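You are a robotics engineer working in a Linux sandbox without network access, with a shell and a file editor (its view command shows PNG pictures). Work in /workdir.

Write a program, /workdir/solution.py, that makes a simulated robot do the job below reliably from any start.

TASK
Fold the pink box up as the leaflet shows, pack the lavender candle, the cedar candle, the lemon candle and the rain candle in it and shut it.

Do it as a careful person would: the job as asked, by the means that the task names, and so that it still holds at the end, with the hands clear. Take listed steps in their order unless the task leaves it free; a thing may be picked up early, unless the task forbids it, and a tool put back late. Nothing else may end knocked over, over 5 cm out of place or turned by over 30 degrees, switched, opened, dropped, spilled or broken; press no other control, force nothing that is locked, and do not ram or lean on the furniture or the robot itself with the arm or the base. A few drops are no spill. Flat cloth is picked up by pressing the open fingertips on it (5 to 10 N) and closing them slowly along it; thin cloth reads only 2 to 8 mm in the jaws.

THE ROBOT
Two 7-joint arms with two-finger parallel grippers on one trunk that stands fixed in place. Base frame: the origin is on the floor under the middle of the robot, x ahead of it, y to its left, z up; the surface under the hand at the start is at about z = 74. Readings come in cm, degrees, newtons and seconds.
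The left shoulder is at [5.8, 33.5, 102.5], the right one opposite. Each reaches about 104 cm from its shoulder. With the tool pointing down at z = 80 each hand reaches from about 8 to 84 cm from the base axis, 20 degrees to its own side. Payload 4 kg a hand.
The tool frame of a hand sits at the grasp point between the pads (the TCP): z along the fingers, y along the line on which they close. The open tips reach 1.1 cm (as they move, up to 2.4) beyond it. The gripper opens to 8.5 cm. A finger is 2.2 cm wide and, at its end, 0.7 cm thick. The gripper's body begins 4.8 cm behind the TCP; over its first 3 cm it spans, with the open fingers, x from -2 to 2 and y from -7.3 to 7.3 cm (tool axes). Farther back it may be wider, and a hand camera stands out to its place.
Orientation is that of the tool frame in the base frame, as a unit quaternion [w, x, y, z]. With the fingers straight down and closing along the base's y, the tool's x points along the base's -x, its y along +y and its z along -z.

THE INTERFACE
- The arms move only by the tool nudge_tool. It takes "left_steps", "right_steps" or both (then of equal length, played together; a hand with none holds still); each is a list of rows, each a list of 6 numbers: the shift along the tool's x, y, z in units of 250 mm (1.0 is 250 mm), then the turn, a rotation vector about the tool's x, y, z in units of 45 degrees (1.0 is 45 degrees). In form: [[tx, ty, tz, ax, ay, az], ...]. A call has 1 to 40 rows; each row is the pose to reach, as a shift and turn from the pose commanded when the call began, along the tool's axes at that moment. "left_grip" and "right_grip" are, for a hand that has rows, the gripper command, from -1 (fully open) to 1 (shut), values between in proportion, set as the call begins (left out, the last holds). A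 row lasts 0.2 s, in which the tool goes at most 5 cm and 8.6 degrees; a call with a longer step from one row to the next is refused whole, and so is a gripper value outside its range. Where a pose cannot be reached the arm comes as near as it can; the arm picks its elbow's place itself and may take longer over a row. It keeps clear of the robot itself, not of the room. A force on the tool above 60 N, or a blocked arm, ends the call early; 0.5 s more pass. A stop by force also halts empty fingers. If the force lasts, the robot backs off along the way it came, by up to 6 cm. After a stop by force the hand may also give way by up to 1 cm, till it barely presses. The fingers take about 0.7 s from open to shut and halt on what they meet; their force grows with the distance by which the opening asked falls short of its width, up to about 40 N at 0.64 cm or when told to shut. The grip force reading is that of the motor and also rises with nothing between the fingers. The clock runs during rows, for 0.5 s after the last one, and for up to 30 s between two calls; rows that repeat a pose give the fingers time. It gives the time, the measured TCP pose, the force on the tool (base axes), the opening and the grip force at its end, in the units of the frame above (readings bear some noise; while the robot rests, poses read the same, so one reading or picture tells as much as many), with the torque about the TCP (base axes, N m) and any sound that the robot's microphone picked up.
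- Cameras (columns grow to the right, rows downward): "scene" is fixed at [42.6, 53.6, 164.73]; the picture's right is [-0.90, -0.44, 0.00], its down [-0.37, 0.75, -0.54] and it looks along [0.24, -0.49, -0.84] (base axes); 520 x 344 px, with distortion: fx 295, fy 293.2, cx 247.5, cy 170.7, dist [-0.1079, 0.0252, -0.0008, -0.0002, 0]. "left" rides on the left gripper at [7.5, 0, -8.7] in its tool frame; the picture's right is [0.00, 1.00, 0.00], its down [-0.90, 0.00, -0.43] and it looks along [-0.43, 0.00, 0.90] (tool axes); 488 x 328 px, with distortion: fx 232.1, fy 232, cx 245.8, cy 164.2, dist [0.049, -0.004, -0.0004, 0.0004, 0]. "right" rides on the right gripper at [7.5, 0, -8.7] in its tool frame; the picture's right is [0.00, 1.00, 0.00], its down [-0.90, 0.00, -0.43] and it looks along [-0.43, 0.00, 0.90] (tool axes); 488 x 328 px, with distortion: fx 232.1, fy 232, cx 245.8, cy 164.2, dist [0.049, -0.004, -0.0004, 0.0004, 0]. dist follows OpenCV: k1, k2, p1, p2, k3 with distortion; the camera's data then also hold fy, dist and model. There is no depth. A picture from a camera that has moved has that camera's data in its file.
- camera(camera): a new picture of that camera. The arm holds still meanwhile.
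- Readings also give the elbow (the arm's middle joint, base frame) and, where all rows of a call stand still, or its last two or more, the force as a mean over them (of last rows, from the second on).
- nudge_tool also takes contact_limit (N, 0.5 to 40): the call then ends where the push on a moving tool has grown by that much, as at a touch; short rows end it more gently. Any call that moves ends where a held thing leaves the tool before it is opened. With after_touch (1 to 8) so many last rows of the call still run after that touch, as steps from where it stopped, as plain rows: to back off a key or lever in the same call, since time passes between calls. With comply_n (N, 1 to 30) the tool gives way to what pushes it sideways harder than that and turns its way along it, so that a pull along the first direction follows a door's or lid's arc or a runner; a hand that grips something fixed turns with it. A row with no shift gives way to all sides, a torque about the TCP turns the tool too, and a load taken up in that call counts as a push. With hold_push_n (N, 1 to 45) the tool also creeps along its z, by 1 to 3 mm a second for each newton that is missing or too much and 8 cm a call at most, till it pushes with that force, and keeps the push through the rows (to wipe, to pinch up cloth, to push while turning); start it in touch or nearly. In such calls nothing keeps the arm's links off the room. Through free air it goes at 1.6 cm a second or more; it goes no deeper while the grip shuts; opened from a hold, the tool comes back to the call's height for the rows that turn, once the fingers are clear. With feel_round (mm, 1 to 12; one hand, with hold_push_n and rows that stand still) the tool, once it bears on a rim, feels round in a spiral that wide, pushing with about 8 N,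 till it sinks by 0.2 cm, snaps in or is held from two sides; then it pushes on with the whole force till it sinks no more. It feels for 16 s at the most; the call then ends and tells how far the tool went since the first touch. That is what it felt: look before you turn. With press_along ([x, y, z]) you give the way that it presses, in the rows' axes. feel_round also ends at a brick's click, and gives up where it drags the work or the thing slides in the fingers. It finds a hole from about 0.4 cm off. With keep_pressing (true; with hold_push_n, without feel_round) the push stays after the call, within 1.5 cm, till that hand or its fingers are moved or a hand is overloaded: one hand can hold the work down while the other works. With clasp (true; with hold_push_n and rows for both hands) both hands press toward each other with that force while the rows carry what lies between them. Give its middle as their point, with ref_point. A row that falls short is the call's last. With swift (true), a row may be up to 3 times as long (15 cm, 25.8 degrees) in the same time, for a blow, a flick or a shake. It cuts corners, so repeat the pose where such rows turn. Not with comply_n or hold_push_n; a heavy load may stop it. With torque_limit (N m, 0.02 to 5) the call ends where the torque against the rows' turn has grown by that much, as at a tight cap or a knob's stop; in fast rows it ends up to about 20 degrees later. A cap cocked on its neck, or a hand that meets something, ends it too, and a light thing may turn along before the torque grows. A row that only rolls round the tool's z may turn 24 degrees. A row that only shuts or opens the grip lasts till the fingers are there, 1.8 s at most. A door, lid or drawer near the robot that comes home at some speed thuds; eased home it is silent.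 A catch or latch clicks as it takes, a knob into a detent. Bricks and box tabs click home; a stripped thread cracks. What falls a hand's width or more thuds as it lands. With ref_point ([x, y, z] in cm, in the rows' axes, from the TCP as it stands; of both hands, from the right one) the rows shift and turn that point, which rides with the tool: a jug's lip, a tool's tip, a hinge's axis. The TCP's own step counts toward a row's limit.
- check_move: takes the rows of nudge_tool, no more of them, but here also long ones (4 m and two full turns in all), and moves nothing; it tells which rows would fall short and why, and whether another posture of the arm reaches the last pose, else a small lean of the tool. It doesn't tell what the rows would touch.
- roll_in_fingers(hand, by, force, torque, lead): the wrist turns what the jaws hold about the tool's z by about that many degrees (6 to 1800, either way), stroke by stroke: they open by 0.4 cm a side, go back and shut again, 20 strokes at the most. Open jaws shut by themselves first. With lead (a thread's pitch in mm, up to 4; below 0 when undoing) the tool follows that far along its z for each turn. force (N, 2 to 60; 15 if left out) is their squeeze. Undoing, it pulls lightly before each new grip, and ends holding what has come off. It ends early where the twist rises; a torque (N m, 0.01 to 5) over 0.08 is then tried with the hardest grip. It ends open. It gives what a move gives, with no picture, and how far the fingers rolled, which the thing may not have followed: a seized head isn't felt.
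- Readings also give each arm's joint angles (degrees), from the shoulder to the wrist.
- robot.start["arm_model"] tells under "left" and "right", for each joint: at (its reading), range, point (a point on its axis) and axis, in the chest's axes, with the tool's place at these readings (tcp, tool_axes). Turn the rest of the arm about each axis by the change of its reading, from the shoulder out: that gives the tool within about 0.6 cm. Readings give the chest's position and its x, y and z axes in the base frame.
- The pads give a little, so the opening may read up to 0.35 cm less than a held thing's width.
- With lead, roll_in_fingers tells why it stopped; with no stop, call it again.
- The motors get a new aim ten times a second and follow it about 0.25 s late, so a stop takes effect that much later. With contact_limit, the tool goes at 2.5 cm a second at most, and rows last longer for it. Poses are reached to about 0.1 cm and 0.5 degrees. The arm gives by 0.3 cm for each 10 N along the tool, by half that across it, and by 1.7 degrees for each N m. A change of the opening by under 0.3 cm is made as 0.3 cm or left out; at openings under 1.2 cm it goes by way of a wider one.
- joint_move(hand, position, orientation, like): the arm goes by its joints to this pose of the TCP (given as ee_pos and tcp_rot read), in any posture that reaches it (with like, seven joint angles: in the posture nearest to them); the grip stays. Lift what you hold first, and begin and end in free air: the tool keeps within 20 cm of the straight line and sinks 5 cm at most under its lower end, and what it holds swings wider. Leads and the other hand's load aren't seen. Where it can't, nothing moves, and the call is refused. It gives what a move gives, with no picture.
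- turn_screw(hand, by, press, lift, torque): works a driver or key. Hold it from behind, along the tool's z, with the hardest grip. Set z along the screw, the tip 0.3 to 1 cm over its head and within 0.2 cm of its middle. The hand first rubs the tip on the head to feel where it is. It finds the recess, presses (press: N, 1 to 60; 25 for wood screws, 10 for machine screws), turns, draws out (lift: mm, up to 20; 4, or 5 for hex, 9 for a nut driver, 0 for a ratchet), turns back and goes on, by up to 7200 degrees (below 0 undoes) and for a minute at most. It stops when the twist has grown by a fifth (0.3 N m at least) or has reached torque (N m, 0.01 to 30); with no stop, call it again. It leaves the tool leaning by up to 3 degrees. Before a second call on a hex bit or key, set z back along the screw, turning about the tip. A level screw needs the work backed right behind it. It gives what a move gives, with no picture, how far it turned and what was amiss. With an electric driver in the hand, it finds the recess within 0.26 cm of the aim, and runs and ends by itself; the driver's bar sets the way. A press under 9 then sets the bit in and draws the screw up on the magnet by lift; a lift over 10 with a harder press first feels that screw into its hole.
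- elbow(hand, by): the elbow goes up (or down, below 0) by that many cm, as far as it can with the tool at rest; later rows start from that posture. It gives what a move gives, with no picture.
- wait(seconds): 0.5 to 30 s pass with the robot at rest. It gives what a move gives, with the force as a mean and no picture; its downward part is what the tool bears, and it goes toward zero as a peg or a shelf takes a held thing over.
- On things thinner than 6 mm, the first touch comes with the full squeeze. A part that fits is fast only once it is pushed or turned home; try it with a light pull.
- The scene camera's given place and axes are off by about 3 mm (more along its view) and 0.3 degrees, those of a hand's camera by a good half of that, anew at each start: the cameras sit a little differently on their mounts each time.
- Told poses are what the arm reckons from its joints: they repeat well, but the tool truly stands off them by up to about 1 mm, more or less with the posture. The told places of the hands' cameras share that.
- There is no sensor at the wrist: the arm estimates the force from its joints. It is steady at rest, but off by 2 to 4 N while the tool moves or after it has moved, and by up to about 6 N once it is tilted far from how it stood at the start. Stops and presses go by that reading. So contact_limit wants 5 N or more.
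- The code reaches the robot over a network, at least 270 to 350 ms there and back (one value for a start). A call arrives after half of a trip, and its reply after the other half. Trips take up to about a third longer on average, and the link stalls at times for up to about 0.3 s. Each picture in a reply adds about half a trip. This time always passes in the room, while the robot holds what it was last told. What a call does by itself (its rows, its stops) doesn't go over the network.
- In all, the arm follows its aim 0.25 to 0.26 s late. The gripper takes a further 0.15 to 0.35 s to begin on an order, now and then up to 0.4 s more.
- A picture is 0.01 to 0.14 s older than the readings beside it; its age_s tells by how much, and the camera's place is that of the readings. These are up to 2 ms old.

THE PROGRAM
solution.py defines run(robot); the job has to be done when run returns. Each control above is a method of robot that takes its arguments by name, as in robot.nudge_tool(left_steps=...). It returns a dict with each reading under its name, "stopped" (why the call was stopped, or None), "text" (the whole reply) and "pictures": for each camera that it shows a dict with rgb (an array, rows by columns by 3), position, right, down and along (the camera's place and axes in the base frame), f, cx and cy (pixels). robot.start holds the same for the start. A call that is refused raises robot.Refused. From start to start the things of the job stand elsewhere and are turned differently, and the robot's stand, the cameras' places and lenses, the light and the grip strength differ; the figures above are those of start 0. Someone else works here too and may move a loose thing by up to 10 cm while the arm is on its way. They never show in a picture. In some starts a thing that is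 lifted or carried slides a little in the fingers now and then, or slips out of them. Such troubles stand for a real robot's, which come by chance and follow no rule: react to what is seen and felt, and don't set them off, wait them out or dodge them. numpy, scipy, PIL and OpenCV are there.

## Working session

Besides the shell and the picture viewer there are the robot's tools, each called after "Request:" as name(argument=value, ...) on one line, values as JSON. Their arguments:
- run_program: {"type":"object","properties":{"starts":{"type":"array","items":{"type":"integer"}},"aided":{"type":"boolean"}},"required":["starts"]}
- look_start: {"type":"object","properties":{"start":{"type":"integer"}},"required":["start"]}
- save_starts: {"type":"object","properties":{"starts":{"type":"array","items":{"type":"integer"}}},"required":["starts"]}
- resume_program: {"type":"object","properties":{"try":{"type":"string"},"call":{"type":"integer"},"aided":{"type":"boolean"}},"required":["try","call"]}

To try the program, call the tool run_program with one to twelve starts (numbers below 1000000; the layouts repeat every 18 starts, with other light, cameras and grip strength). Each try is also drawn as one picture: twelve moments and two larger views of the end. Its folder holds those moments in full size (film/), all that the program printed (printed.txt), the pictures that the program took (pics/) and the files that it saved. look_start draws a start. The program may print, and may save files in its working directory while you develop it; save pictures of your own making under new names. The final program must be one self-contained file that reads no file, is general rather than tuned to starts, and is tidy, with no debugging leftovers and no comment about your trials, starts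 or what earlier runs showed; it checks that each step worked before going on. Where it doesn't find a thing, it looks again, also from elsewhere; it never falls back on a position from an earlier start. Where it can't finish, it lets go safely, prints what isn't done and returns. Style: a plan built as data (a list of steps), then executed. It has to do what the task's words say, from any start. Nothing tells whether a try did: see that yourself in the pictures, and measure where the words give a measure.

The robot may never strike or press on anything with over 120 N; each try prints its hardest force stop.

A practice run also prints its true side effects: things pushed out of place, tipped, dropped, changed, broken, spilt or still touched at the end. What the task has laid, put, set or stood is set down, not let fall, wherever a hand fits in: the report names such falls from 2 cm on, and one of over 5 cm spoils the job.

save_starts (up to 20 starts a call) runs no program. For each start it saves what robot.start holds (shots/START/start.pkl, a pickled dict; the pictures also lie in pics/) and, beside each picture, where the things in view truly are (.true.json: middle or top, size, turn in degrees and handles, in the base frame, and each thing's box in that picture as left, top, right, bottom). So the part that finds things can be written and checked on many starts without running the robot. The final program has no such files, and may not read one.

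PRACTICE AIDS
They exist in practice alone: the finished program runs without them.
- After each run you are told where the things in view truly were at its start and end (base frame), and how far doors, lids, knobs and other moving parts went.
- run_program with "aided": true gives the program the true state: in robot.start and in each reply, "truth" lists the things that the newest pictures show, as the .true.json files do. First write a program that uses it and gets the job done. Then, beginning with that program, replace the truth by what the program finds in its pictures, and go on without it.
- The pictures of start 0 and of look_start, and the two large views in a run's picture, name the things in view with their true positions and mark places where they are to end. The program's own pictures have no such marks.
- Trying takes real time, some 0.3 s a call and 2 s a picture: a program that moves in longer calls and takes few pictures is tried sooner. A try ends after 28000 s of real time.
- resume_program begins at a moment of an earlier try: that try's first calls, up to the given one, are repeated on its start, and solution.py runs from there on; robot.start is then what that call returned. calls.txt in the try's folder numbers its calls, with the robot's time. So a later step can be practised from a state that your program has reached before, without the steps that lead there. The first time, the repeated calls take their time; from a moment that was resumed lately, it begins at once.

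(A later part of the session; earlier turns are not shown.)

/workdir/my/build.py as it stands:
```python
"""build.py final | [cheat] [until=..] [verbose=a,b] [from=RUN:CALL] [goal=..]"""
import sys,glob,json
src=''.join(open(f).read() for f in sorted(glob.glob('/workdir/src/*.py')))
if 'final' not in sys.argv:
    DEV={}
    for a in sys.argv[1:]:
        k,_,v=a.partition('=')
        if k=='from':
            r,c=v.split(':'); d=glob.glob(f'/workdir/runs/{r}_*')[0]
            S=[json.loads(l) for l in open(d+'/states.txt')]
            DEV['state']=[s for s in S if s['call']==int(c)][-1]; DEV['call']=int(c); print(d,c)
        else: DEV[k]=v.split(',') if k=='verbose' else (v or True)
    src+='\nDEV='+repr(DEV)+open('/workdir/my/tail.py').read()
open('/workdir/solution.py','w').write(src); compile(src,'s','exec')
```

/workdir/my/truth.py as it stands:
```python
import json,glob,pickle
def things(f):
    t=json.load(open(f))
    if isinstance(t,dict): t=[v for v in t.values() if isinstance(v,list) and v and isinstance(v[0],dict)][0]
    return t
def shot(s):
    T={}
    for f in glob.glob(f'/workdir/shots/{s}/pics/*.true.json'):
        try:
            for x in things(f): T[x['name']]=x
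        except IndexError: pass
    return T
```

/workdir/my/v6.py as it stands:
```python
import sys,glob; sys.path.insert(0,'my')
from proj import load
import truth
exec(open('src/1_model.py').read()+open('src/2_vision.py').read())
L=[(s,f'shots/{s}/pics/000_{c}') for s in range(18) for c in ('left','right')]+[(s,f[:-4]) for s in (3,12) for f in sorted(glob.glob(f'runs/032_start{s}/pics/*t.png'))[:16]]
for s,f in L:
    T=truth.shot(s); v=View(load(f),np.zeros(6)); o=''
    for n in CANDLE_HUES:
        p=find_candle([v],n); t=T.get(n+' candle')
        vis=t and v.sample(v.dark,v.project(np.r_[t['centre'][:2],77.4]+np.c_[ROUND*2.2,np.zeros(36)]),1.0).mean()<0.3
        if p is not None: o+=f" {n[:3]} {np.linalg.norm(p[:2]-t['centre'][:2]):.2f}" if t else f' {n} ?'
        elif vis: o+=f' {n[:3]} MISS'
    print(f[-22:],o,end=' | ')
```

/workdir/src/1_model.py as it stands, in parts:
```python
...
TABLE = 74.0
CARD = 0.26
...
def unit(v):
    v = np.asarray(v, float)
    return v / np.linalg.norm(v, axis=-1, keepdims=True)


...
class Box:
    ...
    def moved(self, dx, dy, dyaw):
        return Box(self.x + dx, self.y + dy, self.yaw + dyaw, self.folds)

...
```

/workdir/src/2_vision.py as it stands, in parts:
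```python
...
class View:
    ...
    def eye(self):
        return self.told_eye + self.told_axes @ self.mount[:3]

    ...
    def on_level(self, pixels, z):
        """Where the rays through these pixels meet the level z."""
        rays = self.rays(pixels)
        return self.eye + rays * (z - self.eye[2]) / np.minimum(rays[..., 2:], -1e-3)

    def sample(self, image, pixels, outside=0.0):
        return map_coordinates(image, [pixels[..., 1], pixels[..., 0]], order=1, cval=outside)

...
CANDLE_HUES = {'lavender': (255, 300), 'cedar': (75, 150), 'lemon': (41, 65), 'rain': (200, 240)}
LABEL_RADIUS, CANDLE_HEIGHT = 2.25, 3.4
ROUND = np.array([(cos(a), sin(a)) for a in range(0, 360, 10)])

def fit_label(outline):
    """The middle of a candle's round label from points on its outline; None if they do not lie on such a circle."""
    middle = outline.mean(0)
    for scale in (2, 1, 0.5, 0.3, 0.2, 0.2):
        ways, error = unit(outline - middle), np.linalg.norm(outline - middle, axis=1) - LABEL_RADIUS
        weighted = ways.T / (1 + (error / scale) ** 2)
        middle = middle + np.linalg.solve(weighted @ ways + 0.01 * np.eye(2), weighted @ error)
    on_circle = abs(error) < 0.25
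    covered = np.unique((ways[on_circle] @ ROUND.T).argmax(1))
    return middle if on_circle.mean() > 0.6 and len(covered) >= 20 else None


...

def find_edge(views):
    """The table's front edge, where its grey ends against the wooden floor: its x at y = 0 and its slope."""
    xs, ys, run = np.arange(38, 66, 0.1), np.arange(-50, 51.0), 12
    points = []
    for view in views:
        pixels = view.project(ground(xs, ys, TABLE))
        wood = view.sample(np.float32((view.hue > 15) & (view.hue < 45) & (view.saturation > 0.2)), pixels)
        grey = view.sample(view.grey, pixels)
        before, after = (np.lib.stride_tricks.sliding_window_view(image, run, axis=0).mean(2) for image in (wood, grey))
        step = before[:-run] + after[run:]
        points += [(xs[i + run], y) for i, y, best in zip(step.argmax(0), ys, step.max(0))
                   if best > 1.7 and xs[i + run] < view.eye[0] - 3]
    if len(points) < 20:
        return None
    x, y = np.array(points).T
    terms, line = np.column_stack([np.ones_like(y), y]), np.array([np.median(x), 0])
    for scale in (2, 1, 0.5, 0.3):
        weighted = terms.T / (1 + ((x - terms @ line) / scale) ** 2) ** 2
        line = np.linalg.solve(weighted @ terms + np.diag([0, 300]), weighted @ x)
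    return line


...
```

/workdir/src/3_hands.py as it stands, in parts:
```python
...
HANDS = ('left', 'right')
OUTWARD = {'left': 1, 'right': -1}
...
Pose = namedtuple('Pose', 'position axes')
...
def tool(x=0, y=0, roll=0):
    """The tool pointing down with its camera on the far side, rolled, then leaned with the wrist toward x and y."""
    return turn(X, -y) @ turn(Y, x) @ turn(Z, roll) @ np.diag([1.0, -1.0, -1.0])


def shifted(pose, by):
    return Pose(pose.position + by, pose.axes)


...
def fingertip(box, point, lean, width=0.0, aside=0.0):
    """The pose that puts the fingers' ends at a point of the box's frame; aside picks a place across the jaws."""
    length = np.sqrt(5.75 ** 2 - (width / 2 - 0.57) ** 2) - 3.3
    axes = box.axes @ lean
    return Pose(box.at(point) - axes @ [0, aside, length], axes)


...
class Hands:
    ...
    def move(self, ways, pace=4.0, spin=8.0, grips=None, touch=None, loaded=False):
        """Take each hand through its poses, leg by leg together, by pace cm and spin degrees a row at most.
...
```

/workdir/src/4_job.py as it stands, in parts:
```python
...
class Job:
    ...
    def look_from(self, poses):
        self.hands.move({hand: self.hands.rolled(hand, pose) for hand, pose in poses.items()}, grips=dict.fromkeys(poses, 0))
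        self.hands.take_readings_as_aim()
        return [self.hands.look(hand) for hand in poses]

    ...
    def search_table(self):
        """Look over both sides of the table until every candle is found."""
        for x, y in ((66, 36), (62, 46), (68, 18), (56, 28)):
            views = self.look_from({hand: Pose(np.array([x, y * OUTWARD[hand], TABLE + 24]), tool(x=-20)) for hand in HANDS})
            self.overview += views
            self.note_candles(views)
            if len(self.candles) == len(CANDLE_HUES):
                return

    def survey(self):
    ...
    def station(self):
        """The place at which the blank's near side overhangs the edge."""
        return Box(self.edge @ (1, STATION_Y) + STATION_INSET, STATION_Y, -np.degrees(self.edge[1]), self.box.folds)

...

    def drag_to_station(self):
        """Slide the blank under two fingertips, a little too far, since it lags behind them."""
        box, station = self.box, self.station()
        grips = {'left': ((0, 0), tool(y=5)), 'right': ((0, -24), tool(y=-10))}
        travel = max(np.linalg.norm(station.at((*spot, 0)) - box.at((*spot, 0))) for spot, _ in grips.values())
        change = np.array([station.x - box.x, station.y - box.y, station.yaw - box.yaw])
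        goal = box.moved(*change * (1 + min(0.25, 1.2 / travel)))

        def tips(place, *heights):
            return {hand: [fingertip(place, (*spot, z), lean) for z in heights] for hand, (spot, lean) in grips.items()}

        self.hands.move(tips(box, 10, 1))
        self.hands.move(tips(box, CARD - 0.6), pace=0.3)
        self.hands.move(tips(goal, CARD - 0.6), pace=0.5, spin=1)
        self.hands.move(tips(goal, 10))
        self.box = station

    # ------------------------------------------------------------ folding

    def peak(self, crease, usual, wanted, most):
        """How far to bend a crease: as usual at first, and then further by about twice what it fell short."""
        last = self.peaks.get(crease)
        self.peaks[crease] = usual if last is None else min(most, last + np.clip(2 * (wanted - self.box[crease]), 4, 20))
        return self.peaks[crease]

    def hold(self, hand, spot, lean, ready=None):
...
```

View /workdir/my/z.png

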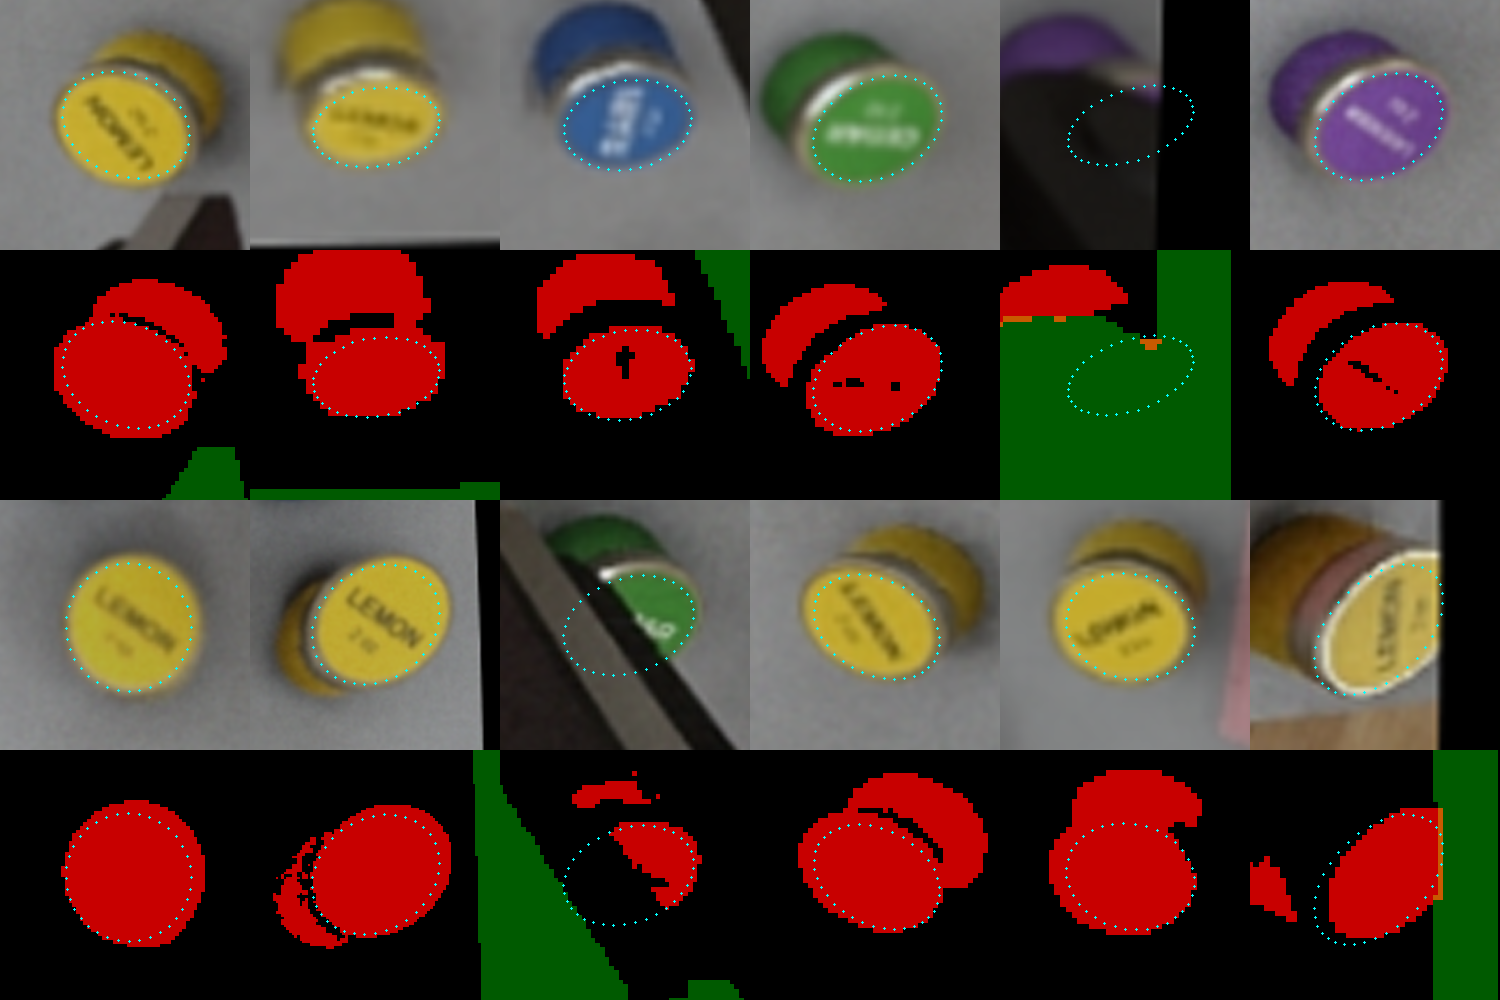

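```bash
cd /workdir; python3 - <<'E'
s=open('src/2_vision.py').read()
a=s.index("def fit_label"); b=s.index("def find_edge")
s=s[:a]+'''def fit_label(view, contour):
    """The middle of a candle's round label from its outline in a picture; None if that is not such a disc."""
    pixels = contour[:, 0].astype(float)
    outline = view.on_level(pixels, TABLE + CANDLE_HEIGHT)[:, :2]
    free = outline[view.sample(view.dark, pixels) < 0.01]
    if len(free) < 30 or not 0.6 < cv2.contourArea(np.float32(outline)) / (np.pi * LABEL_RADIUS ** 2) < 1.5:
        return None
    middle = outline.mean(0)
    for scale in (2, 1, 0.5, 0.3, 0.2, 0.2):
        ways, error = unit(free - middle), np.linalg.norm(free - middle, axis=1) - LABEL_RADIUS
        weighted = ways.T / (1 + (error / scale) ** 2)
        middle = middle + np.linalg.solve(weighted @ ways + 0.01 * np.eye(2), weighted @ error)
    on_circle = abs(error) < 0.3
    covered = np.unique((ways[on_circle] @ ROUND.T).argmax(1))
    return middle if on_circle.mean() > 0.7 and len(covered) >= 22 else None


def find_candle(views, name):
    """The foot of a candle, from the camera that looks most nearly down on its label; None if none sees that."""
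    low, high = CANDLE_HUES[name]
    sightings = []
    for view in views:
        chroma = view.saturation * view.value
        coloured = np.uint8((view.hue > low) & (view.hue < high) & (view.saturation > 0.25) & (view.value > 60))
        _, labels = cv2.connectedComponents(coloured)
        for label in np.flatnonzero(np.bincount(labels.ravel())[1:] > 100) + 1:
            blob = labels == label
            vivid = np.uint8(blob & (chroma > 0.6 * np.percentile(chroma[blob], 80)))
            for contour in cv2.findContours(vivid, cv2.RETR_EXTERNAL, cv2.CHAIN_APPROX_NONE)[0]:
                middle = fit_label(view, contour)
                if middle is not None:
                    sightings.append(np.r_[middle, TABLE, np.linalg.norm(middle - view.eye[:2])])
    return min(sightings, key=lambda sighting: sighting[3])[:3] if sightings else None


'''+s[b:]
open('src/2_vision.py','w').write(s)
E
python3 my/v6.py | sed 's/pics.0//g;s/shots//g'
```

```text
/0/00_left  ced 0.34 | /0/00_right  lem 0.26 | /1/00_left  lav 0.07 ced 0.14 | /1/00_right  lem 0.45 rai MISS | /2/00_left  lav 0.07 | /2/00_right  lem 0.38 | /3/00_left  lav 0.28 ced 0.20 | /3/00_right  | /4/00_left  lav 0.03 ced 0.09 | /4/00_right  lem 0.25 | /5/00_left  lav 0.12 ced 0.12 | /5/00_right  lem 0.35 | /6/00_left  lav 0.05 ced 0.22 | /6/00_right  lem 0.22 rai 0.13 | /7/00_left  lav 0.12 ced 0.17 | /7/00_right  | /8/00_left  lav 0.16 | /8/00_right  rai 0.36 | /9/00_left  lav 0.40 ced 0.44 lem 0.31 | /9/00_right  lem 0.25 | /10/00_left  lav 0.34 ced 0.19 | hots/10/00_right  lem 0.28 | /11/00_left  ced MISS | hots/11/00_right  | /12/00_left  lav 0.33 ced 0.32 | hots/12/00_right  lem 0.22 rai MISS | /13/00_left  lav 0.46 ced 0.41 | hots/13/00_right  lem 0.23 | /14/00_left  lav 0.13 | hots/14/00_right  lem 0.33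 | /15/00_left  lav 0.23 | hots/15/00_right  lem 0.59 rai 0.42 | /16/00_left  lav 0.51 ced 0.45 | hots/16/00_right  lem 0.11 rai MISS | /17/00_left  lav 0.14 | hots/17/00_right  lem 0.25 | 2_start3/00_left  lav 0.28 ced 0.20 | _start3/00_right  | 2_start3/04_left  | _start3/05_right  lem 0.26 | 2_start3/07_left  lav 0.32 ced 0.54 | _start3/08_right  lem 0.25 rai 0.26 | 2_start3/11_left  | _start3/12_right  lem 0.28 | _start3/15_right  lem 0.30 rai 0.30 | 2_start3/25_left  | _start3/26_right  lem MISS | 2_start3/35_left  | _start3/36_right  | 2_start3/44_left  | _start3/45_right  | 2_start3/53_left  | _start12/00_left  lav 0.33 ced 0.32 | start12/00_right  lem 0.22 rai MISS | _start12/04_left  ced 0.04 lem 0.45 | start12/05_right  lem 0.18 | _start12/07_left  lav 0.12 | start12/08_right  | _start12/12_left  lav 0.25 | start12/13_right  lem 0.13 | _start12/16_left  ced 0.01 lem 0.48 | start12/17_right  lem 0.14 | start12/21_right  lem 0.12 | _start12/24_left  lav 0.12 | start12/25_right  | _start12/29_left  lav 0.24 | start12/30_right  lem 0.13 | _start12/35_left  ced 0.01 lem 0.47 | 
```

```bash
cd /workdir; python3 - <<'E'
s=open('src/2_vision.py').read()
s=s.replace('''    pixels = contour[:, 0].astype(float)
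    outline =''','''    hull = cv2.polylines(np.zeros(view.dark.shape, np.uint8), [cv2.convexHull(contour)], True, 1)
    pixels = cv2.findContours(hull, cv2.RETR_EXTERNAL, cv2.CHAIN_APPROX_NONE)[0][0][:, 0].astype(float)
    outline =''')
s=s.replace("middle = fit_label(view, contour)\n","middle = fit_label(view, contour) if len(contour) > 30 else None\n").replace("chroma > 0.6 *","chroma > 0.55 *")
open('src/2_vision.py','w').write(s)
s=open('src/4_job.py').read()
s=s.replace('''        for x, y in ((66, 36), (62, 46), (68, 18), (56, 28)):
            views = self.look_from({hand: Pose(np.array([x, y * OUTWARD[hand], TABLE + 24]), tool(x=-20)) for hand in HANDS})
''','''        for x, y, lean in ((68, 36, -26), (56, 36, -4), (66, 18, -26), (58, 48, -12)):
            views = self.look_from({hand: Pose(np.array([x, y * OUTWARD[hand], TABLE + 24]), tool(x=lean)) for hand in HANDS})
''')
s=s.replace("            if len(self.candles) == len(CANDLE_HUES):\n                return\n","            if len(self.candles) == len(CANDLE_HUES) and x < 60:\n                return\n")
a=s.index("    def drag_to_station"); b=s.index("    # ------------------------------------------------------------ folding")
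s=s[:a]+'''    def drag_to_station(self):
        """Slide the blank under two fingertips, each a little too far, since it lags behind them."""
        box, goal = self.box, self.station()
        goal = goal.moved(0, np.clip(box.y - goal.y, -1.5, 1.5), 0)
        down, pressed, dragged = {}, {}, {}
        for hand, spot, lean in (('left', (0, 0), tool(y=5)), ('right', (0, -24), tool(y=-10))):
            start, end = (fingertip(place, (*spot, CARD - 0.6), lean) for place in (box, goal))
            way = end.position - start.position
            length = np.linalg.norm(way)
            down[hand] = [shifted(start, 10 * Z), shifted(start, 1.3 * Z)]
            pressed[hand], dragged[hand] = [start], [shifted(end, unit(way) * min(1.5 * length, 0.65 + 0.12 * length, 1.8))]
        self.hands.move(down)
        self.hands.move(pressed, pace=0.3)
        self.hands.move(dragged, pace=0.5, spin=1)
        self.hands.move({hand: [shifted(self.hands.aim[hand], 10 * Z)] for hand in HANDS})
        self.box = goal

'''+s[b:]
open('src/4_job.py','w').write(s)
E
python3 my/v6.py | sed 's/pics.0//g;s/shots//g' | tr '|' '\n' | grep -E "MISS|[1-9]\.[0-9][0-9]"; python3 my/build.py cheat "verbose=ears,inner,roll,tabs,lift" "until=tabs"
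```

```text
 /9/00_left  lav 0.41 ced 0.46 lem 4.61 
 /11/00_left  ced MISS 
 hots/16/00_right  lem 0.10 rai MISS 
 _start3/26_right  lem MISS 
```

Request:
run_program(starts=[12,14,3], aided=true)

```text
start 12: the program ran to its end; ended at 439 s after 191 calls; force stops 0; side effects: none; picture: runs/033_start12/film.png
truly, at the start (base frame, cm): pink box middle [62.1, 6.8, 74.1], turned -174.0 degrees; lavender candle middle [56.4, 50.4, 75.7], turned 175.0 degrees; pink box inside top [62.1, 6.6, 74.3], turned -174.0 degrees; cedar candle middle [50.9, 40.4, 75.7], turned -89.0 degrees; lemon candle middle [53.9, -26.7, 75.7], turned 18.0 degrees; rain candle middle [87.0, -22.9, 75.7], turned 93.0 degrees; pink box right front ear middle [50.2, 16.8, 74.1], turned to -0.0 degrees (shut 90.0, open 0.0); pink box right lid wing middle [54.9, -16.4, 74.1], turned to 0.0 degrees (shut 90.0, open 0.0); pink box right back ear middle [52.7, -5.5, 74.1], turned to 0.0 degrees (shut 90.0, open 0.0); pink box inner wall middle [60.2, 23.7, 74.1], turned to -0.0 degrees (shut 90.0, open 0.0); pink box wall top middle [60.6, 20.8, 74.1], turned to -0.0 degrees (shut 90.0, open 0.0); pink box front wall middle [60.9, 18.0, 74.1], turned to -0.0 degrees (shut 90.0, open 0.0); pink box lid middle [64.5, -15.0, 74.1], turned to 0.0 degrees (shut 90.0, open 0.0); pink box right side middle [51.4, 5.6, 74.1], turned to 0.0 degrees (shut 90.0, open 0.0); pink box back wall middle [63.3, -4.4, 74.1], turned to -0.0 degrees (shut 90.0, open 0.0); pink box lid flap middle [65.6, -25.2, 74.1], turned to 0.0 degrees (shut 90.0, open 0.0)
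truly, at the end (base frame, cm): pink box middle [52.2, 5.4, 74.2], turned -177.0 degrees; lavender candle middle [56.4, 50.4, 75.7], turned 175.0 degrees; pink box inside top [52.2, 5.2, 74.3], turned -177.0 degrees; cedar candle middle [50.9, 40.4, 75.7], turned -89.0 degrees; lemon candle middle [59.0, -38.0, 75.7], turned 17.0 degrees; rain candle middle [87.0, -22.9, 75.7], turned 93.0 degrees; pink box left front ear middle [57.3, 13.9, 77.0], turned to 91.5 degrees (shut 90.0, open 0.0); pink box left side middle [60.6, 5.8, 76.7], turned to 82.8 degrees (shut 90.0, open 0.0); pink box lid middle [53.3, -16.5, 74.1], turned to 0.0 degrees (shut 90.0, open 0.0); pink box left back ear middle [58.2, -2.6, 77.0], turned to 91.8 degrees (shut 90.0, open 0.0); pink box front wall middle [51.6, 16.6, 74.2], turned to 0.2 degrees (shut 90.0, open 0.0); pink box right front ear middle [43.5, 16.2, 76.7], turned to 4.5 degrees (shut 90.0, open 0.0); pink box left lid wing middle [63.0, -16.4, 74.2], turned to 1.2 degrees (shut 90.0, open 0.0); pink box wall top middle [51.4, 19.5, 74.2], turned to -0.0 degrees (shut 90.0, open 0.0); pink box right back ear middle [47.1, -3.1, 76.9], turned to 91.9 degrees (shut 90.0, open 0.0); pink box inner wall middle [51.3, 22.3, 74.2], turned to 0.0 degrees (shut 90.0, open 0.0)
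truly, parts that move: pink box right front ear turns from 90 (shut) to 0 (open) degrees: -0 at the start, -51.6 to 4.6 on the way, 4.5 at the end; pink box right lid wing turns from 90 (shut) to 0 (open) degrees: 0 at the start, 0 to 0 on the way, 0 at the end; pink box right back ear turns from 90 (shut) to 0 (open) degrees: 0 at the start, -51.5 to 172 on the way, 91.9 at the end; pink box inner wall turns from 90 (shut) to 0 (open) degrees: -0 at the start, -0 to -0 on the way, 0 at the end; pink box wall top turns from 90 (shut) to 0 (open) degrees: -0 at the start, -0 to -0 on the way, -0 at the end; pink box front wall turns from 90 (shut) to 0 (open) degrees: -0 at the start, -0 to 1.8 on the way, 0.2 at the end; pink box lid turns from 90 (shut) to 0 (open) degrees: 0 at the start, -0.2 to 0 on the way, 0 at the end; pink box right side turns from 90 (shut) to 0 (open) degrees: 0 at the start, 0 to 154.4 on the way, 85.1 at the end
3 NBE=92 NFE=-26 NS=85
    173 nudge L[-7.3 10.9 12.2]F[1.6 -0.2 1.0]w4.2 R[-0.0 -3.9 12.6]F[2.0 0.3 0.0]w0.0 E41 (52.2 5.4 2.4) FBE=92 FFE=92 FS=83 NBE=92 NFE=-26 NS=85
    174 nudge L[4.4 7.8 23.0]F[0.6 0.9 1.0]w0.0 R[3.2 -20.3 23.0]F[1.4 -0.6 0.0]w0.0 E44 (52.2 5.4 2.4) FBE=92 FFE=92 FS=83 NBE=92 NFE=-26
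  #176 t404 look x1 r0.90 cpu1.5 E44 F6/17 (52.2 5.4 2.4) in 3.2/5.0 err(0.05 -0.06 0.1) NFE=92/-26 FFE=92/92 
== 176 turn in the front ears
    177 nudge L[-14.0 13.0 12.1]F[0.7 0.3 -0.1]w0.0 R[-0.1 -3.7 13.2]F[1.2 -1.4 0.3]w0.0 E41 (52.2 5.4 2.4) FBE=92 FFE=92 FS=83 NBE=92 NFE=-26 NS=85
    178 nudge L[-14.0 13.0 12.1]F[0.7 0.2 -0.1]w0.0 R[-0.1 -3.7 3.5]F[0.6 0.3 -0.5]w0.0 E41 (52.2 5.4 2.4) FBE=92 FFE=92 FS=83 NBE=92 NFE=-26 NS=85
    179 nudge L[-14.0 13.0 12.1]F[0.7 0.2 0.0]w0.0 R[0.0 -3.7 2.5]F[-1.5 -3.0 15.5]w0.0 E41 (52.2 5.4 2.4) FBE=92 FFE=92 FS=83 NBE=92 NFE=-26 NS=85
    180 nudge L[-14.1 13.1 4.9]F[-1.1 1.6 4.1]w5.5 R[0.0 -3.7 2.5]F[-2.0 -3.4 16.1]w0.0 E38 (52.2 5.4 2.6) FBE=92 FFE=92 FS=83 NBE=92 NFE=-21 NS=64
    181 nudge L[-7.2 6.8 4.8]F[1.1 1.1 0.1]w5.3 R[-0.0 -3.7 2.5]F[-1.2 -3.1 16.2]w0.0 E36 (52.2 5.4 2.9) FBE=92 FFE=92 FS=83 NBE=92 NFE=5 NS=85
    182 nudge L[-7.1 5.9 5.1]F[0.8 1.0 0.2]w3.2 R[-0.0 -3.7 2.5]F[-1.3 -3.0 16.0]w0.0 E35 (52.2 5.4 2.9) FBE=92 FFE=92 FS=83 NBE=92 NFE=4 NS=86
    183 nudge L[-8.1 5.3 5.2]F[0.3 0.4 0.0]w1.0 R[-0.0 -3.7 2.5]F[-0.7 -2.6 15.8]w0.0 E34 (52.3 5.4 2.9) FBE=92 FFE=92 FS=83 NBE=92 NFE=4 NS=87
    184 nudge L[-7.1 5.9 5.0]F[0.4 -0.3 -0.1]w4.2 R[0.0 -3.7 2.5]F[-0.8 -2.4 15.6]w0.0 E35 (52.3 5.4 2.9) FBE=92 FFE=92 FS=83 NBE=92 NFE=4 NS=85
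    185 nudge L[-7.2 11.0 12.3]F[0.5 0.5 0.9]w4.2 R[-0.0 -3.7 2.5]F[-0.7 -2.4 16.0]w0.0 E41 (52.3 5.4 3.1) FBE=92 FFE=92 FS=83 NBE=92 NFE=4 NS=85
    186 nudge L[-7.1 11.1 12.3]F[-0.2 1.1 0.5]w4.2 R[-0.0 -3.7 12.6]F[1.5 -0.7 -0.4]w0.0 E41 (52.2 5.4 3.1) FBE=92 FFE=92 FS=83 NBE=92 NFE=4 NS=85
    187 nudge L[4.4 7.9 23.0]F[1.0 0.1 -0.6]w0.0 R[2.9 -20.2 23.1]F[0.6 -0.2 1.1]w0.0 E44 (52.2 5.4 3.1) FBE=92 FFE=92 FS=83 NBE=92 NFE=4
  #189 t433 look x1 r0.94 cpu1.6 E44 F5/17 (52.2 5.4 2.9) in 3.1/5.3 err(0.06 -0.00 -0.2) NFE=5/4 FFE=92/92 
    190 nudge L[4.4 8.5 27.0]F[1.9 0.6 -0.7]w0.0 R[2.9 -20.2 23.1]F[0.6 -0.1 1.4]w0.0 E44 (52.2 5.4 3.1) FBE=92 FFE=92 FS=83 NBE=92
    191 nudge L[4.4 8.5 27.0]F[1.8 0.6 -0.7]w0.0 R[2.9 -20.8 27.0]F[1.4 -0.9 -0.3]w0.0 E44 (52.2 5.4 3.1) FBE=92 FFE=92 FS=83 NBE=92 NFE=4
Stopped at: turn in the front ears. Not done: turn in the front ears

start 14: the program ran to its end; ended at 496 s after 215 calls; force stops 0; side effects: none; picture: runs/033_start14/film.png
truly, at the start (base frame, cm): pink box middle [64.8, 16.6, 74.1], turned -162.0 degrees; lavender candle middle [56.6, 38.8, 75.7], turned -17.0 degrees; pink box inside top [64.8, 16.4, 74.3], turned -162.0 degrees; cedar candle middle [64.7, 46.8, 75.7], turned 174.0 degrees; lemon candle middle [58.9, -41.4, 75.7], turned 17.0 degrees; rain candle middle [76.8, -33.7, 75.7], turned -144.0 degrees; pink box right front ear middle [51.1, 24.0, 74.1], turned to -0.0 degrees (shut 90.0, open 0.0); pink box inner wall middle [59.6, 32.7, 74.1], turned to -0.0 degrees (shut 90.0, open 0.0); pink box wall top middle [60.4, 30.0, 74.1], turned to -0.0 degrees (shut 90.0, open 0.0); pink box front wall middle [61.3, 27.3, 74.1], turned to -0.0 degrees (shut 90.0, open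 0.0); pink box right side middle [54.6, 13.3, 74.1], turned to -0.0 degrees (shut 90.0, open 0.0); pink box right lid wing middle [62.5, -7.6, 74.1], turned to 0.0 degrees (shut 90.0, open 0.0); pink box right back ear middle [58.1, 2.7, 74.1], turned to 0.0 degrees (shut 90.0, open 0.0); pink box left front ear middle [71.5, 30.6, 74.1], turned to -0.0 degrees (shut 90.0, open 0.0); pink box left side middle [75.0, 19.9, 74.1], turned to -0.0 degrees (shut 90.0, open 0.0); pink box lid middle [71.6, -4.3, 74.1], turned to 0.0 degrees (shut 90.0, open 0.0)
truly, at the end (base frame, cm): pink box middle [52.4, 5.2, 74.1], turned -178.0 degrees; pink box inside top [52.4, 5.0, 74.3], turned -178.0 degrees; cedar candle middle [64.7, 46.8, 75.7], turned 174.0 degrees; lemon candle middle [58.9, -41.4, 75.7], turned 17.0 degrees; rain candle middle [74.1, -41.0, 75.7], turned -144.0 degrees; pink box left front ear middle [57.7, 13.6, 77.0], turned to 91.1 degrees (shut 90.0, open 0.0); pink box left side middle [60.9, 5.5, 76.7], turned to 83.1 degrees (shut 90.0, open 0.0); pink box lid middle [53.2, -16.7, 74.2], turned to -1.0 degrees (shut 90.0, open 0.0); pink box left back ear middle [58.3, -2.9, 77.0], turned to 91.2 degrees (shut 90.0, open 0.0); pink box front wall middle [52.0, 16.4, 74.2], turned to 0.2 degrees (shut 90.0, open 0.0); pink box left lid wing middle [62.9, -16.7, 74.2], turned to 1.3 degrees (shut 90.0, open 0.0); pink box wall top middle [51.9, 19.3, 74.2], turned to -0.0 degrees (shut 90.0, open 0.0); pink box right front ear middle [42.4, 15.8, 76.6], turned to -25.7 degrees (shut 90.0, open 0.0); pink box inner wall middle [51.8, 22.1, 74.2], turned to -0.0 degrees (shut 90.0, open 0.0); pink box right back ear middle [47.2, -3.3, 76.9], turned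 to 91.6 degrees (shut 90.0, open 0.0); pink box back wall middle [52.8, -6.1, 74.2], turned to 0.8 degrees (shut 90.0, open 0.0)
truly, parts that move: pink box right front ear turns from 90 (shut) to 0 (open) degrees: -0 at the start, -49.9 to -0 on the way, -25.7 at the end; pink box inner wall turns from 90 (shut) to 0 (open) degrees: -0 at the start, -0 to -0 on the way, -0 at the end; pink box wall top turns from 90 (shut) to 0 (open) degrees: -0 at the start, -0 to -0 on the way, -0 at the end; pink box front wall turns from 90 (shut) to 0 (open) degrees: -0 at the start, -0 to 2.1 on the way, 0.2 at the end; pink box right side turns from 90 (shut) to 0 (open) degrees: -0 at the start, -0 to 153.9 on the way, 85.7 at the end; pink box right lid wing turns from 90 (shut) to 0 (open) degrees: 0 at the start, 0 to 0 on the way, 0 at the end; pink box right back ear turns from 90 (shut) to 0 (open) degrees: 0 at the start, -49.9 to 172 on the way, 91.6 at the end; pink box left front ear turns from 90 (shut) to 0 (open) degrees: -0 at the start, -37.5 to 172 on the way, 91.1 at the end
dge L[-7.1 11.0 12.2]F[0.4 -0.4 1.4]w4.2 R[-0.0 -3.7 12.7]F[-0.8 0.3 -0.5]w0.0 E41 (52.4 5.2 1.9) FBE=91 FFE=91 FS=83 NBE=92 NFE=-26 NS=86
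    198 nudge L[4.3 7.8 23.0]F[-3.3 -0.4 0.5]w0.0 R[3.4 -20.2 23.0]F[-1.3 2.0 -1.9]w0.0 E44 (52.4 5.2 1.9) FBE=91 FFE=91 FS=83 NFE=-26
  #200 t459 look x1 r0.87 cpu1.5 E44 F5/18 (52.3 5.2 1.8) in 3.5/4.9 err(-0.07 0.04 -0.0) NFE=93/-26 FFE=92/91 
== 200 turn in the front ears
    201 nudge L[-13.9 13.0 12.0]F[-1.1 0.3 -1.3]w0.0 R[0.0 -3.7 13.3]F[-1.7 0.2 0.2]w0.0 E41 (52.4 5.2 1.9) FBE=91 FFE=91 FS=83 NBE=92 NFE=-26 NS=86
    202 nudge L[-13.9 13.0 12.0]F[-1.9 0.8 -0.9]w0.0 R[0.0 -3.7 3.4]F[-1.1 -0.1 0.4]w0.0 E41 (52.4 5.2 1.9) FBE=91 FFE=91 FS=83 NBE=92 NFE=-26 NS=86
    203 nudge L[-13.9 13.0 12.0]F[-2.0 0.9 -0.9]w0.0 R[0.1 -3.6 2.6]F[-4.8 -4.5 17.1]w0.0 E41 (52.4 5.2 1.9) FBE=91 FFE=91 FS=83 NBE=92 NFE=-26 NS=86
    204 nudge L[-14.0 13.0 4.9]F[-1.9 0.6 4.2]w5.5 R[0.0 -3.6 2.6]F[-3.3 -2.9 16.6]w0.0 E38 (52.4 5.2 2.2) FBE=91 FFE=91 FS=83 NBE=92 NFE=-21 NS=63
    205 nudge L[-7.1 6.8 4.8]F[-1.5 -0.9 0.4]w5.4 R[0.1 -3.7 2.6]F[-2.2 -2.3 16.6]w0.0 E36 (52.4 5.2 2.2) FBE=91 FFE=91 FS=83 NBE=92 NFE=-26 NS=82
    206 nudge L[-7.1 5.7 5.0]F[-2.7 -1.9 1.0]w3.2 R[0.0 -3.7 2.6]F[-2.2 -2.1 16.6]w0.0 E35 (52.5 5.2 2.2) FBE=91 FFE=91 FS=83 NBE=92 NFE=-26 NS=86
    207 nudge L[-8.0 5.2 5.1]F[-2.6 -1.4 -1.3]w1.0 R[0.1 -3.6 2.6]F[-2.1 -1.8 16.4]w0.0 E34 (52.5 5.2 2.0) FBE=91 FFE=91 FS=83 NBE=92 NFE=-26 NS=87
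    208 nudge L[-7.0 5.8 5.1]F[0.2 -2.0 -0.5]w4.2 R[0.1 -3.6 2.6]F[-2.3 -2.0 16.6]w0.0 E35 (52.5 5.2 2.0) FBE=91 FFE=91 FS=83 NBE=92 NFE=-26 NS=86
    209 nudge L[-7.3 10.9 12.3]F[-1.6 -0.9 -1.4]w4.2 R[0.1 -3.6 2.6]F[-2.0 -1.4 16.5]w0.0 E41 (52.5 5.2 1.9) FBE=91 FFE=91 FS=83 NBE=92 NFE=-26 NS=86
    210 nudge L[-7.2 11.0 12.2]F[-0.9 -1.6 -1.3]w4.2 R[0.0 -3.7 12.7]F[-0.5 0.7 -1.3]w0.0 E41 (52.4 5.2 1.9) FBE=91 FFE=91 FS=83 NBE=92 NFE=-26 NS=86
    211 nudge L[4.3 7.9 23.0]F[-1.4 -0.7 1.5]w0.0 R[3.4 -20.2 23.0]F[-0.5 0.8 -0.4]w0.0 E44 (52.4 5.2 1.9) FBE=91 FFE=91 FS=83 NFE=-26
  #213 t490 look x1 r0.88 cpu1.5 E44 F5/18 (52.4 5.2 1.9) in 3.6/5.0 err(-0.06 0.02 0.0) NFE=93/-26 FFE=92/91 
    214 nudge L[4.3 7.9 23.0]F[-2.9 -1.4 1.5]w0.0 R[3.3 -20.8 27.0]F[-0.7 0.5 -1.8]w0.0 E44 (52.4 5.2 1.9) FBE=91 FFE=91 FS=83 NFE=-26 NS=86
    215 nudge L[4.3 8.6 27.0]F[-2.3 -1.6 -0.2]w0.0 R[3.3 -20.8 26.9]F[-0.7 0.8 -2.0]w0.0 E44 (52.4 5.2 1.9) FBE=91 FFE=91 FS=83 NBE=92 NFE=-26
Stopped at: turn in the front ears. Not done: turn in the front ears

start 3: the program ran to its end; ended at 500 s after 216 calls; force stops 0; side effects: none; picture: runs/033_start3/film.png
truly, at the start (base frame, cm): pink box middle [66.5, 3.5, 74.1], turned 168.0 degrees; lavender candle middle [69.1, 36.0, 75.7], turned 100.0 degrees; pink box inside top [66.5, 3.3, 74.3], turned 168.0 degrees; cedar candle middle [85.8, 29.5, 75.7], turned -109.0 degrees; lemon candle middle [74.7, -33.9, 75.7], turned -125.0 degrees; rain candle middle [82.9, -31.3, 75.7], turned -11.0 degrees; pink box right front ear middle [58.4, 16.7, 74.1], turned to -0.0 degrees (shut 90.0, open 0.0); pink box right side middle [56.0, 5.7, 74.1], turned to -0.0 degrees (shut 90.0, open 0.0); pink box wall top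 middle [69.5, 17.3, 74.1], turned to -0.0 degrees (shut 90.0, open 0.0); pink box inner wall middle [70.1, 20.0, 74.1], turned to -0.0 degrees (shut 90.0, open 0.0); pink box front wall middle [68.9, 14.4, 74.1], turned to -0.0 degrees (shut 90.0, open 0.0); pink box right back ear middle [53.7, -5.2, 74.1], turned to 0.0 degrees (shut 90.0, open 0.0); pink box left front ear middle [79.3, 12.2, 74.1], turned to -0.0 degrees (shut 90.0, open 0.0)
truly, at the end (base frame, cm): pink box middle [57.7, 3.6, 74.2], turned -179.0 degrees; pink box inside top [57.7, 3.4, 74.3], turned -179.0 degrees; cedar candle middle [85.8, 29.5, 75.7], turned -109.0 degrees; lemon candle middle [74.4, -42.5, 75.7], turned -125.0 degrees; rain candle middle [82.9, -31.3, 75.7], turned -11.0 degrees; pink box left front ear middle [63.2, 11.6, 77.1], turned to 98.0 degrees (shut 90.0, open 0.0); pink box left side middle [66.2, 3.7, 76.7], turned to 81.9 degrees (shut 90.0, open 0.0); pink box left back ear middle [63.5, -4.5, 77.1], turned to 92.3 degrees (shut 90.0, open 0.0); pink box lid middle [58.0, -18.3, 74.1], turned to 0.0 degrees (shut 90.0, open 0.0); pink box front wall middle [57.5, 14.8, 74.2], turned to 0.2 degrees (shut 90.0, open 0.0); pink box left lid wing middle [67.7, -18.5, 74.2], turned to 1.3 degrees (shut 90.0, open 0.0); pink box wall top middle [57.4, 17.7, 74.2], turned to -0.0 degrees (shut 90.0, open 0.0); pink box right front ear middle [47.9, 14.4, 76.6], turned to -25.4 degrees (shut 90.0, open 0.0); pink box inner wall middle [57.4, 20.6, 74.2], turned to -0.0 degrees (shut 90.0, open 0.0); pink box right back ear middle [52.3, -4.7, 76.9], turned to 91.8 degrees (shut 90.0, open 0.0); pink box back wall middle [57.8, -7.6, 74.1], turned to -0.0 degrees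 (shut 90.0, open 0.0)
truly, parts that move: pink box right front ear turns from 90 (shut) to 0 (open) degrees: -0 at the start, -48.7 to -0 on the way, -25.4 at the end; pink box right side turns from 90 (shut) to 0 (open) degrees: -0 at the start, -0 to 153.6 on the way, 85.2 at the end; pink box wall top turns from 90 (shut) to 0 (open) degrees: -0 at the start, -0 to -0 on the way, -0 at the end; pink box inner wall turns from 90 (shut) to 0 (open) degrees: -0 at the start, -0 to -0 on the way, -0 at the end; pink box front wall turns from 90 (shut) to 0 (open) degrees: -0 at the start, -0 to 1.7 on the way, 0.2 at the end; pink box right back ear turns from 90 (shut) to 0 (open) degrees: 0 at the start, -48.7 to 171.7 on the way, 91.8 at the end; pink box left front ear turns from 90 (shut) to 0 (open) degrees: -0 at the start, -31.1 to 172 on the way, 98 at the end; pink box lid flap turns from 90 (shut) to 0 (open) degrees: 0 at the start, 0 to 0.1 on the way, 0.1 at the end
]F[-1.1 -1.0 -1.6]w4.2 R[-0.1 -3.8 12.5]F[0.2 -1.3 -3.0]w0.0 E22 (57.6 3.6 0.7) FBE=92 FFE=98 FS=82 NBE=92 NFE=-26 NS=85
    199 nudge L[4.1 7.8 23.1]F[-1.3 0.1 -2.4]w0.0 R[3.7 -20.1 22.9]F[1.3 -0.2 -3.0]w0.0 E26 (57.6 3.6 0.7) FBE=92 FFE=98 FS=82 NBE=92 NFE=-26
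  #201 t463 look x1 r0.87 cpu1.7 E26 F5/18 (57.6 3.5 0.8) in 4.0/4.6 err(-0.01 -0.10 0.2) NFE=92/-26 FFE=3/98 
== 201 turn in the front ears
    202 nudge L[-14.0 12.9 12.1]F[0.9 -2.3 -0.7]w0.0 R[0.0 -3.7 13.1]F[-2.4 0.1 -1.7]w0.0 E24 (57.6 3.6 0.7) FBE=92 FFE=98 FS=82 NBE=92 NFE=-26 NS=85
    203 nudge L[-14.0 12.9 12.1]F[0.5 -1.0 -0.4]w0.0 R[0.0 -3.6 3.4]F[1.3 -0.4 -0.2]w0.0 E23 (57.6 3.6 0.7) FBE=92 FFE=98 FS=82 NBE=92 NFE=-26 NS=85
    204 nudge L[-14.0 12.9 12.1]F[0.5 -1.0 -0.4]w0.0 R[0.0 -3.7 2.5]F[-5.0 -3.7 16.5]w0.0 E23 (57.6 3.6 0.9) FBE=92 FFE=98 FS=82 NBE=92 NFE=-26 NS=85
    205 nudge L[-14.2 12.9 4.9]F[-3.3 -0.6 3.9]w5.5 R[0.1 -3.7 2.5]F[-2.8 -2.9 14.0]w0.0 E22 (57.7 3.6 1.0) FBE=92 FFE=98 FS=82 NBE=92 NFE=-23 NS=64
    206 nudge L[-7.3 6.6 4.8]F[0.3 -0.2 -1.3]w5.3 R[-0.0 -3.7 2.5]F[-2.8 -2.9 14.3]w0.0 E18 (57.7 3.6 1.0) FBE=92 FFE=98 FS=82 NBE=92 NFE=-26 NS=85
    207 nudge L[-7.2 5.7 5.1]F[-0.5 0.7 -2.6]w3.2 R[-0.0 -3.7 2.5]F[-2.7 -2.9 14.3]w0.0 E18 (57.7 3.7 1.0) FBE=92 FFE=98 FS=82 NBE=92 NFE=-26 NS=85
    208 nudge L[-8.1 5.1 5.2]F[1.0 -0.5 0.1]w0.9 R[0.0 -3.7 2.5]F[-2.5 -2.4 14.2]w0.0 E17 (57.7 3.7 1.0) FBE=92 FFE=98 FS=82 NBE=92 NFE=-26 NS=87
    209 nudge L[-7.1 5.7 5.1]F[-0.2 -1.6 -0.5]w4.1 R[0.0 -3.7 2.5]F[-2.5 -2.3 14.0]w0.0 E17 (57.7 3.7 1.0) FBE=92 FFE=98 FS=82 NBE=92 NFE=-26 NS=85
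    210 nudge L[-7.3 10.9 12.3]F[0.9 -1.7 -2.2]w4.1 R[0.0 -3.7 2.5]F[-2.3 -2.2 14.1]w0.0 E22 (57.7 3.7 1.0) FBE=92 FFE=98 FS=82 NBE=92 NFE=-25 NS=85
    211 nudge L[-7.3 10.9 12.3]F[0.5 -1.0 -2.1]w4.1 R[-0.0 -3.6 12.5]F[-1.2 -1.0 -2.0]w0.0 E22 (57.7 3.6 0.9) FBE=92 FFE=98 FS=82 NBE=92 NFE=-25 NS=85
    212 nudge L[4.2 7.9 23.1]F[-0.1 -1.2 -2.5]w0.0 R[3.6 -20.0 22.9]F[-2.1 1.1 -2.7]w0.0 E26 (57.7 3.6 0.9) FBE=92 FFE=98 FS=82 NBE=92 NFE=-25
  #214 t494 look x1 r0.86 cpu1.6 E26 F5/18 (57.7 3.5 1.0) in 4.1/4.8 err(0.02 -0.10 0.1) NFE=92/-25 FFE=98/98 
    215 nudge L[4.1 7.9 23.1]F[-0.4 -0.5 -1.9]w0.0 R[3.7 -20.6 26.9]F[-0.2 1.0 -3.4]w0.0 E26 (57.7 3.6 0.9) FBE=92 FFE=98 FS=82 NFE=-25 NS=85
    216 nudge L[4.1 8.6 27.0]F[-0.5 -0.5 -2.4]w0.0 R[3.7 -20.6 26.8]F[-0.2 1.0 -3.3]w0.0 E27 (57.7 3.6 0.9) FBE=92 FFE=98 FS=82 NBE=92 NFE=-25
Stopped at: turn in the front ears. Not done: turn in the front ears
```

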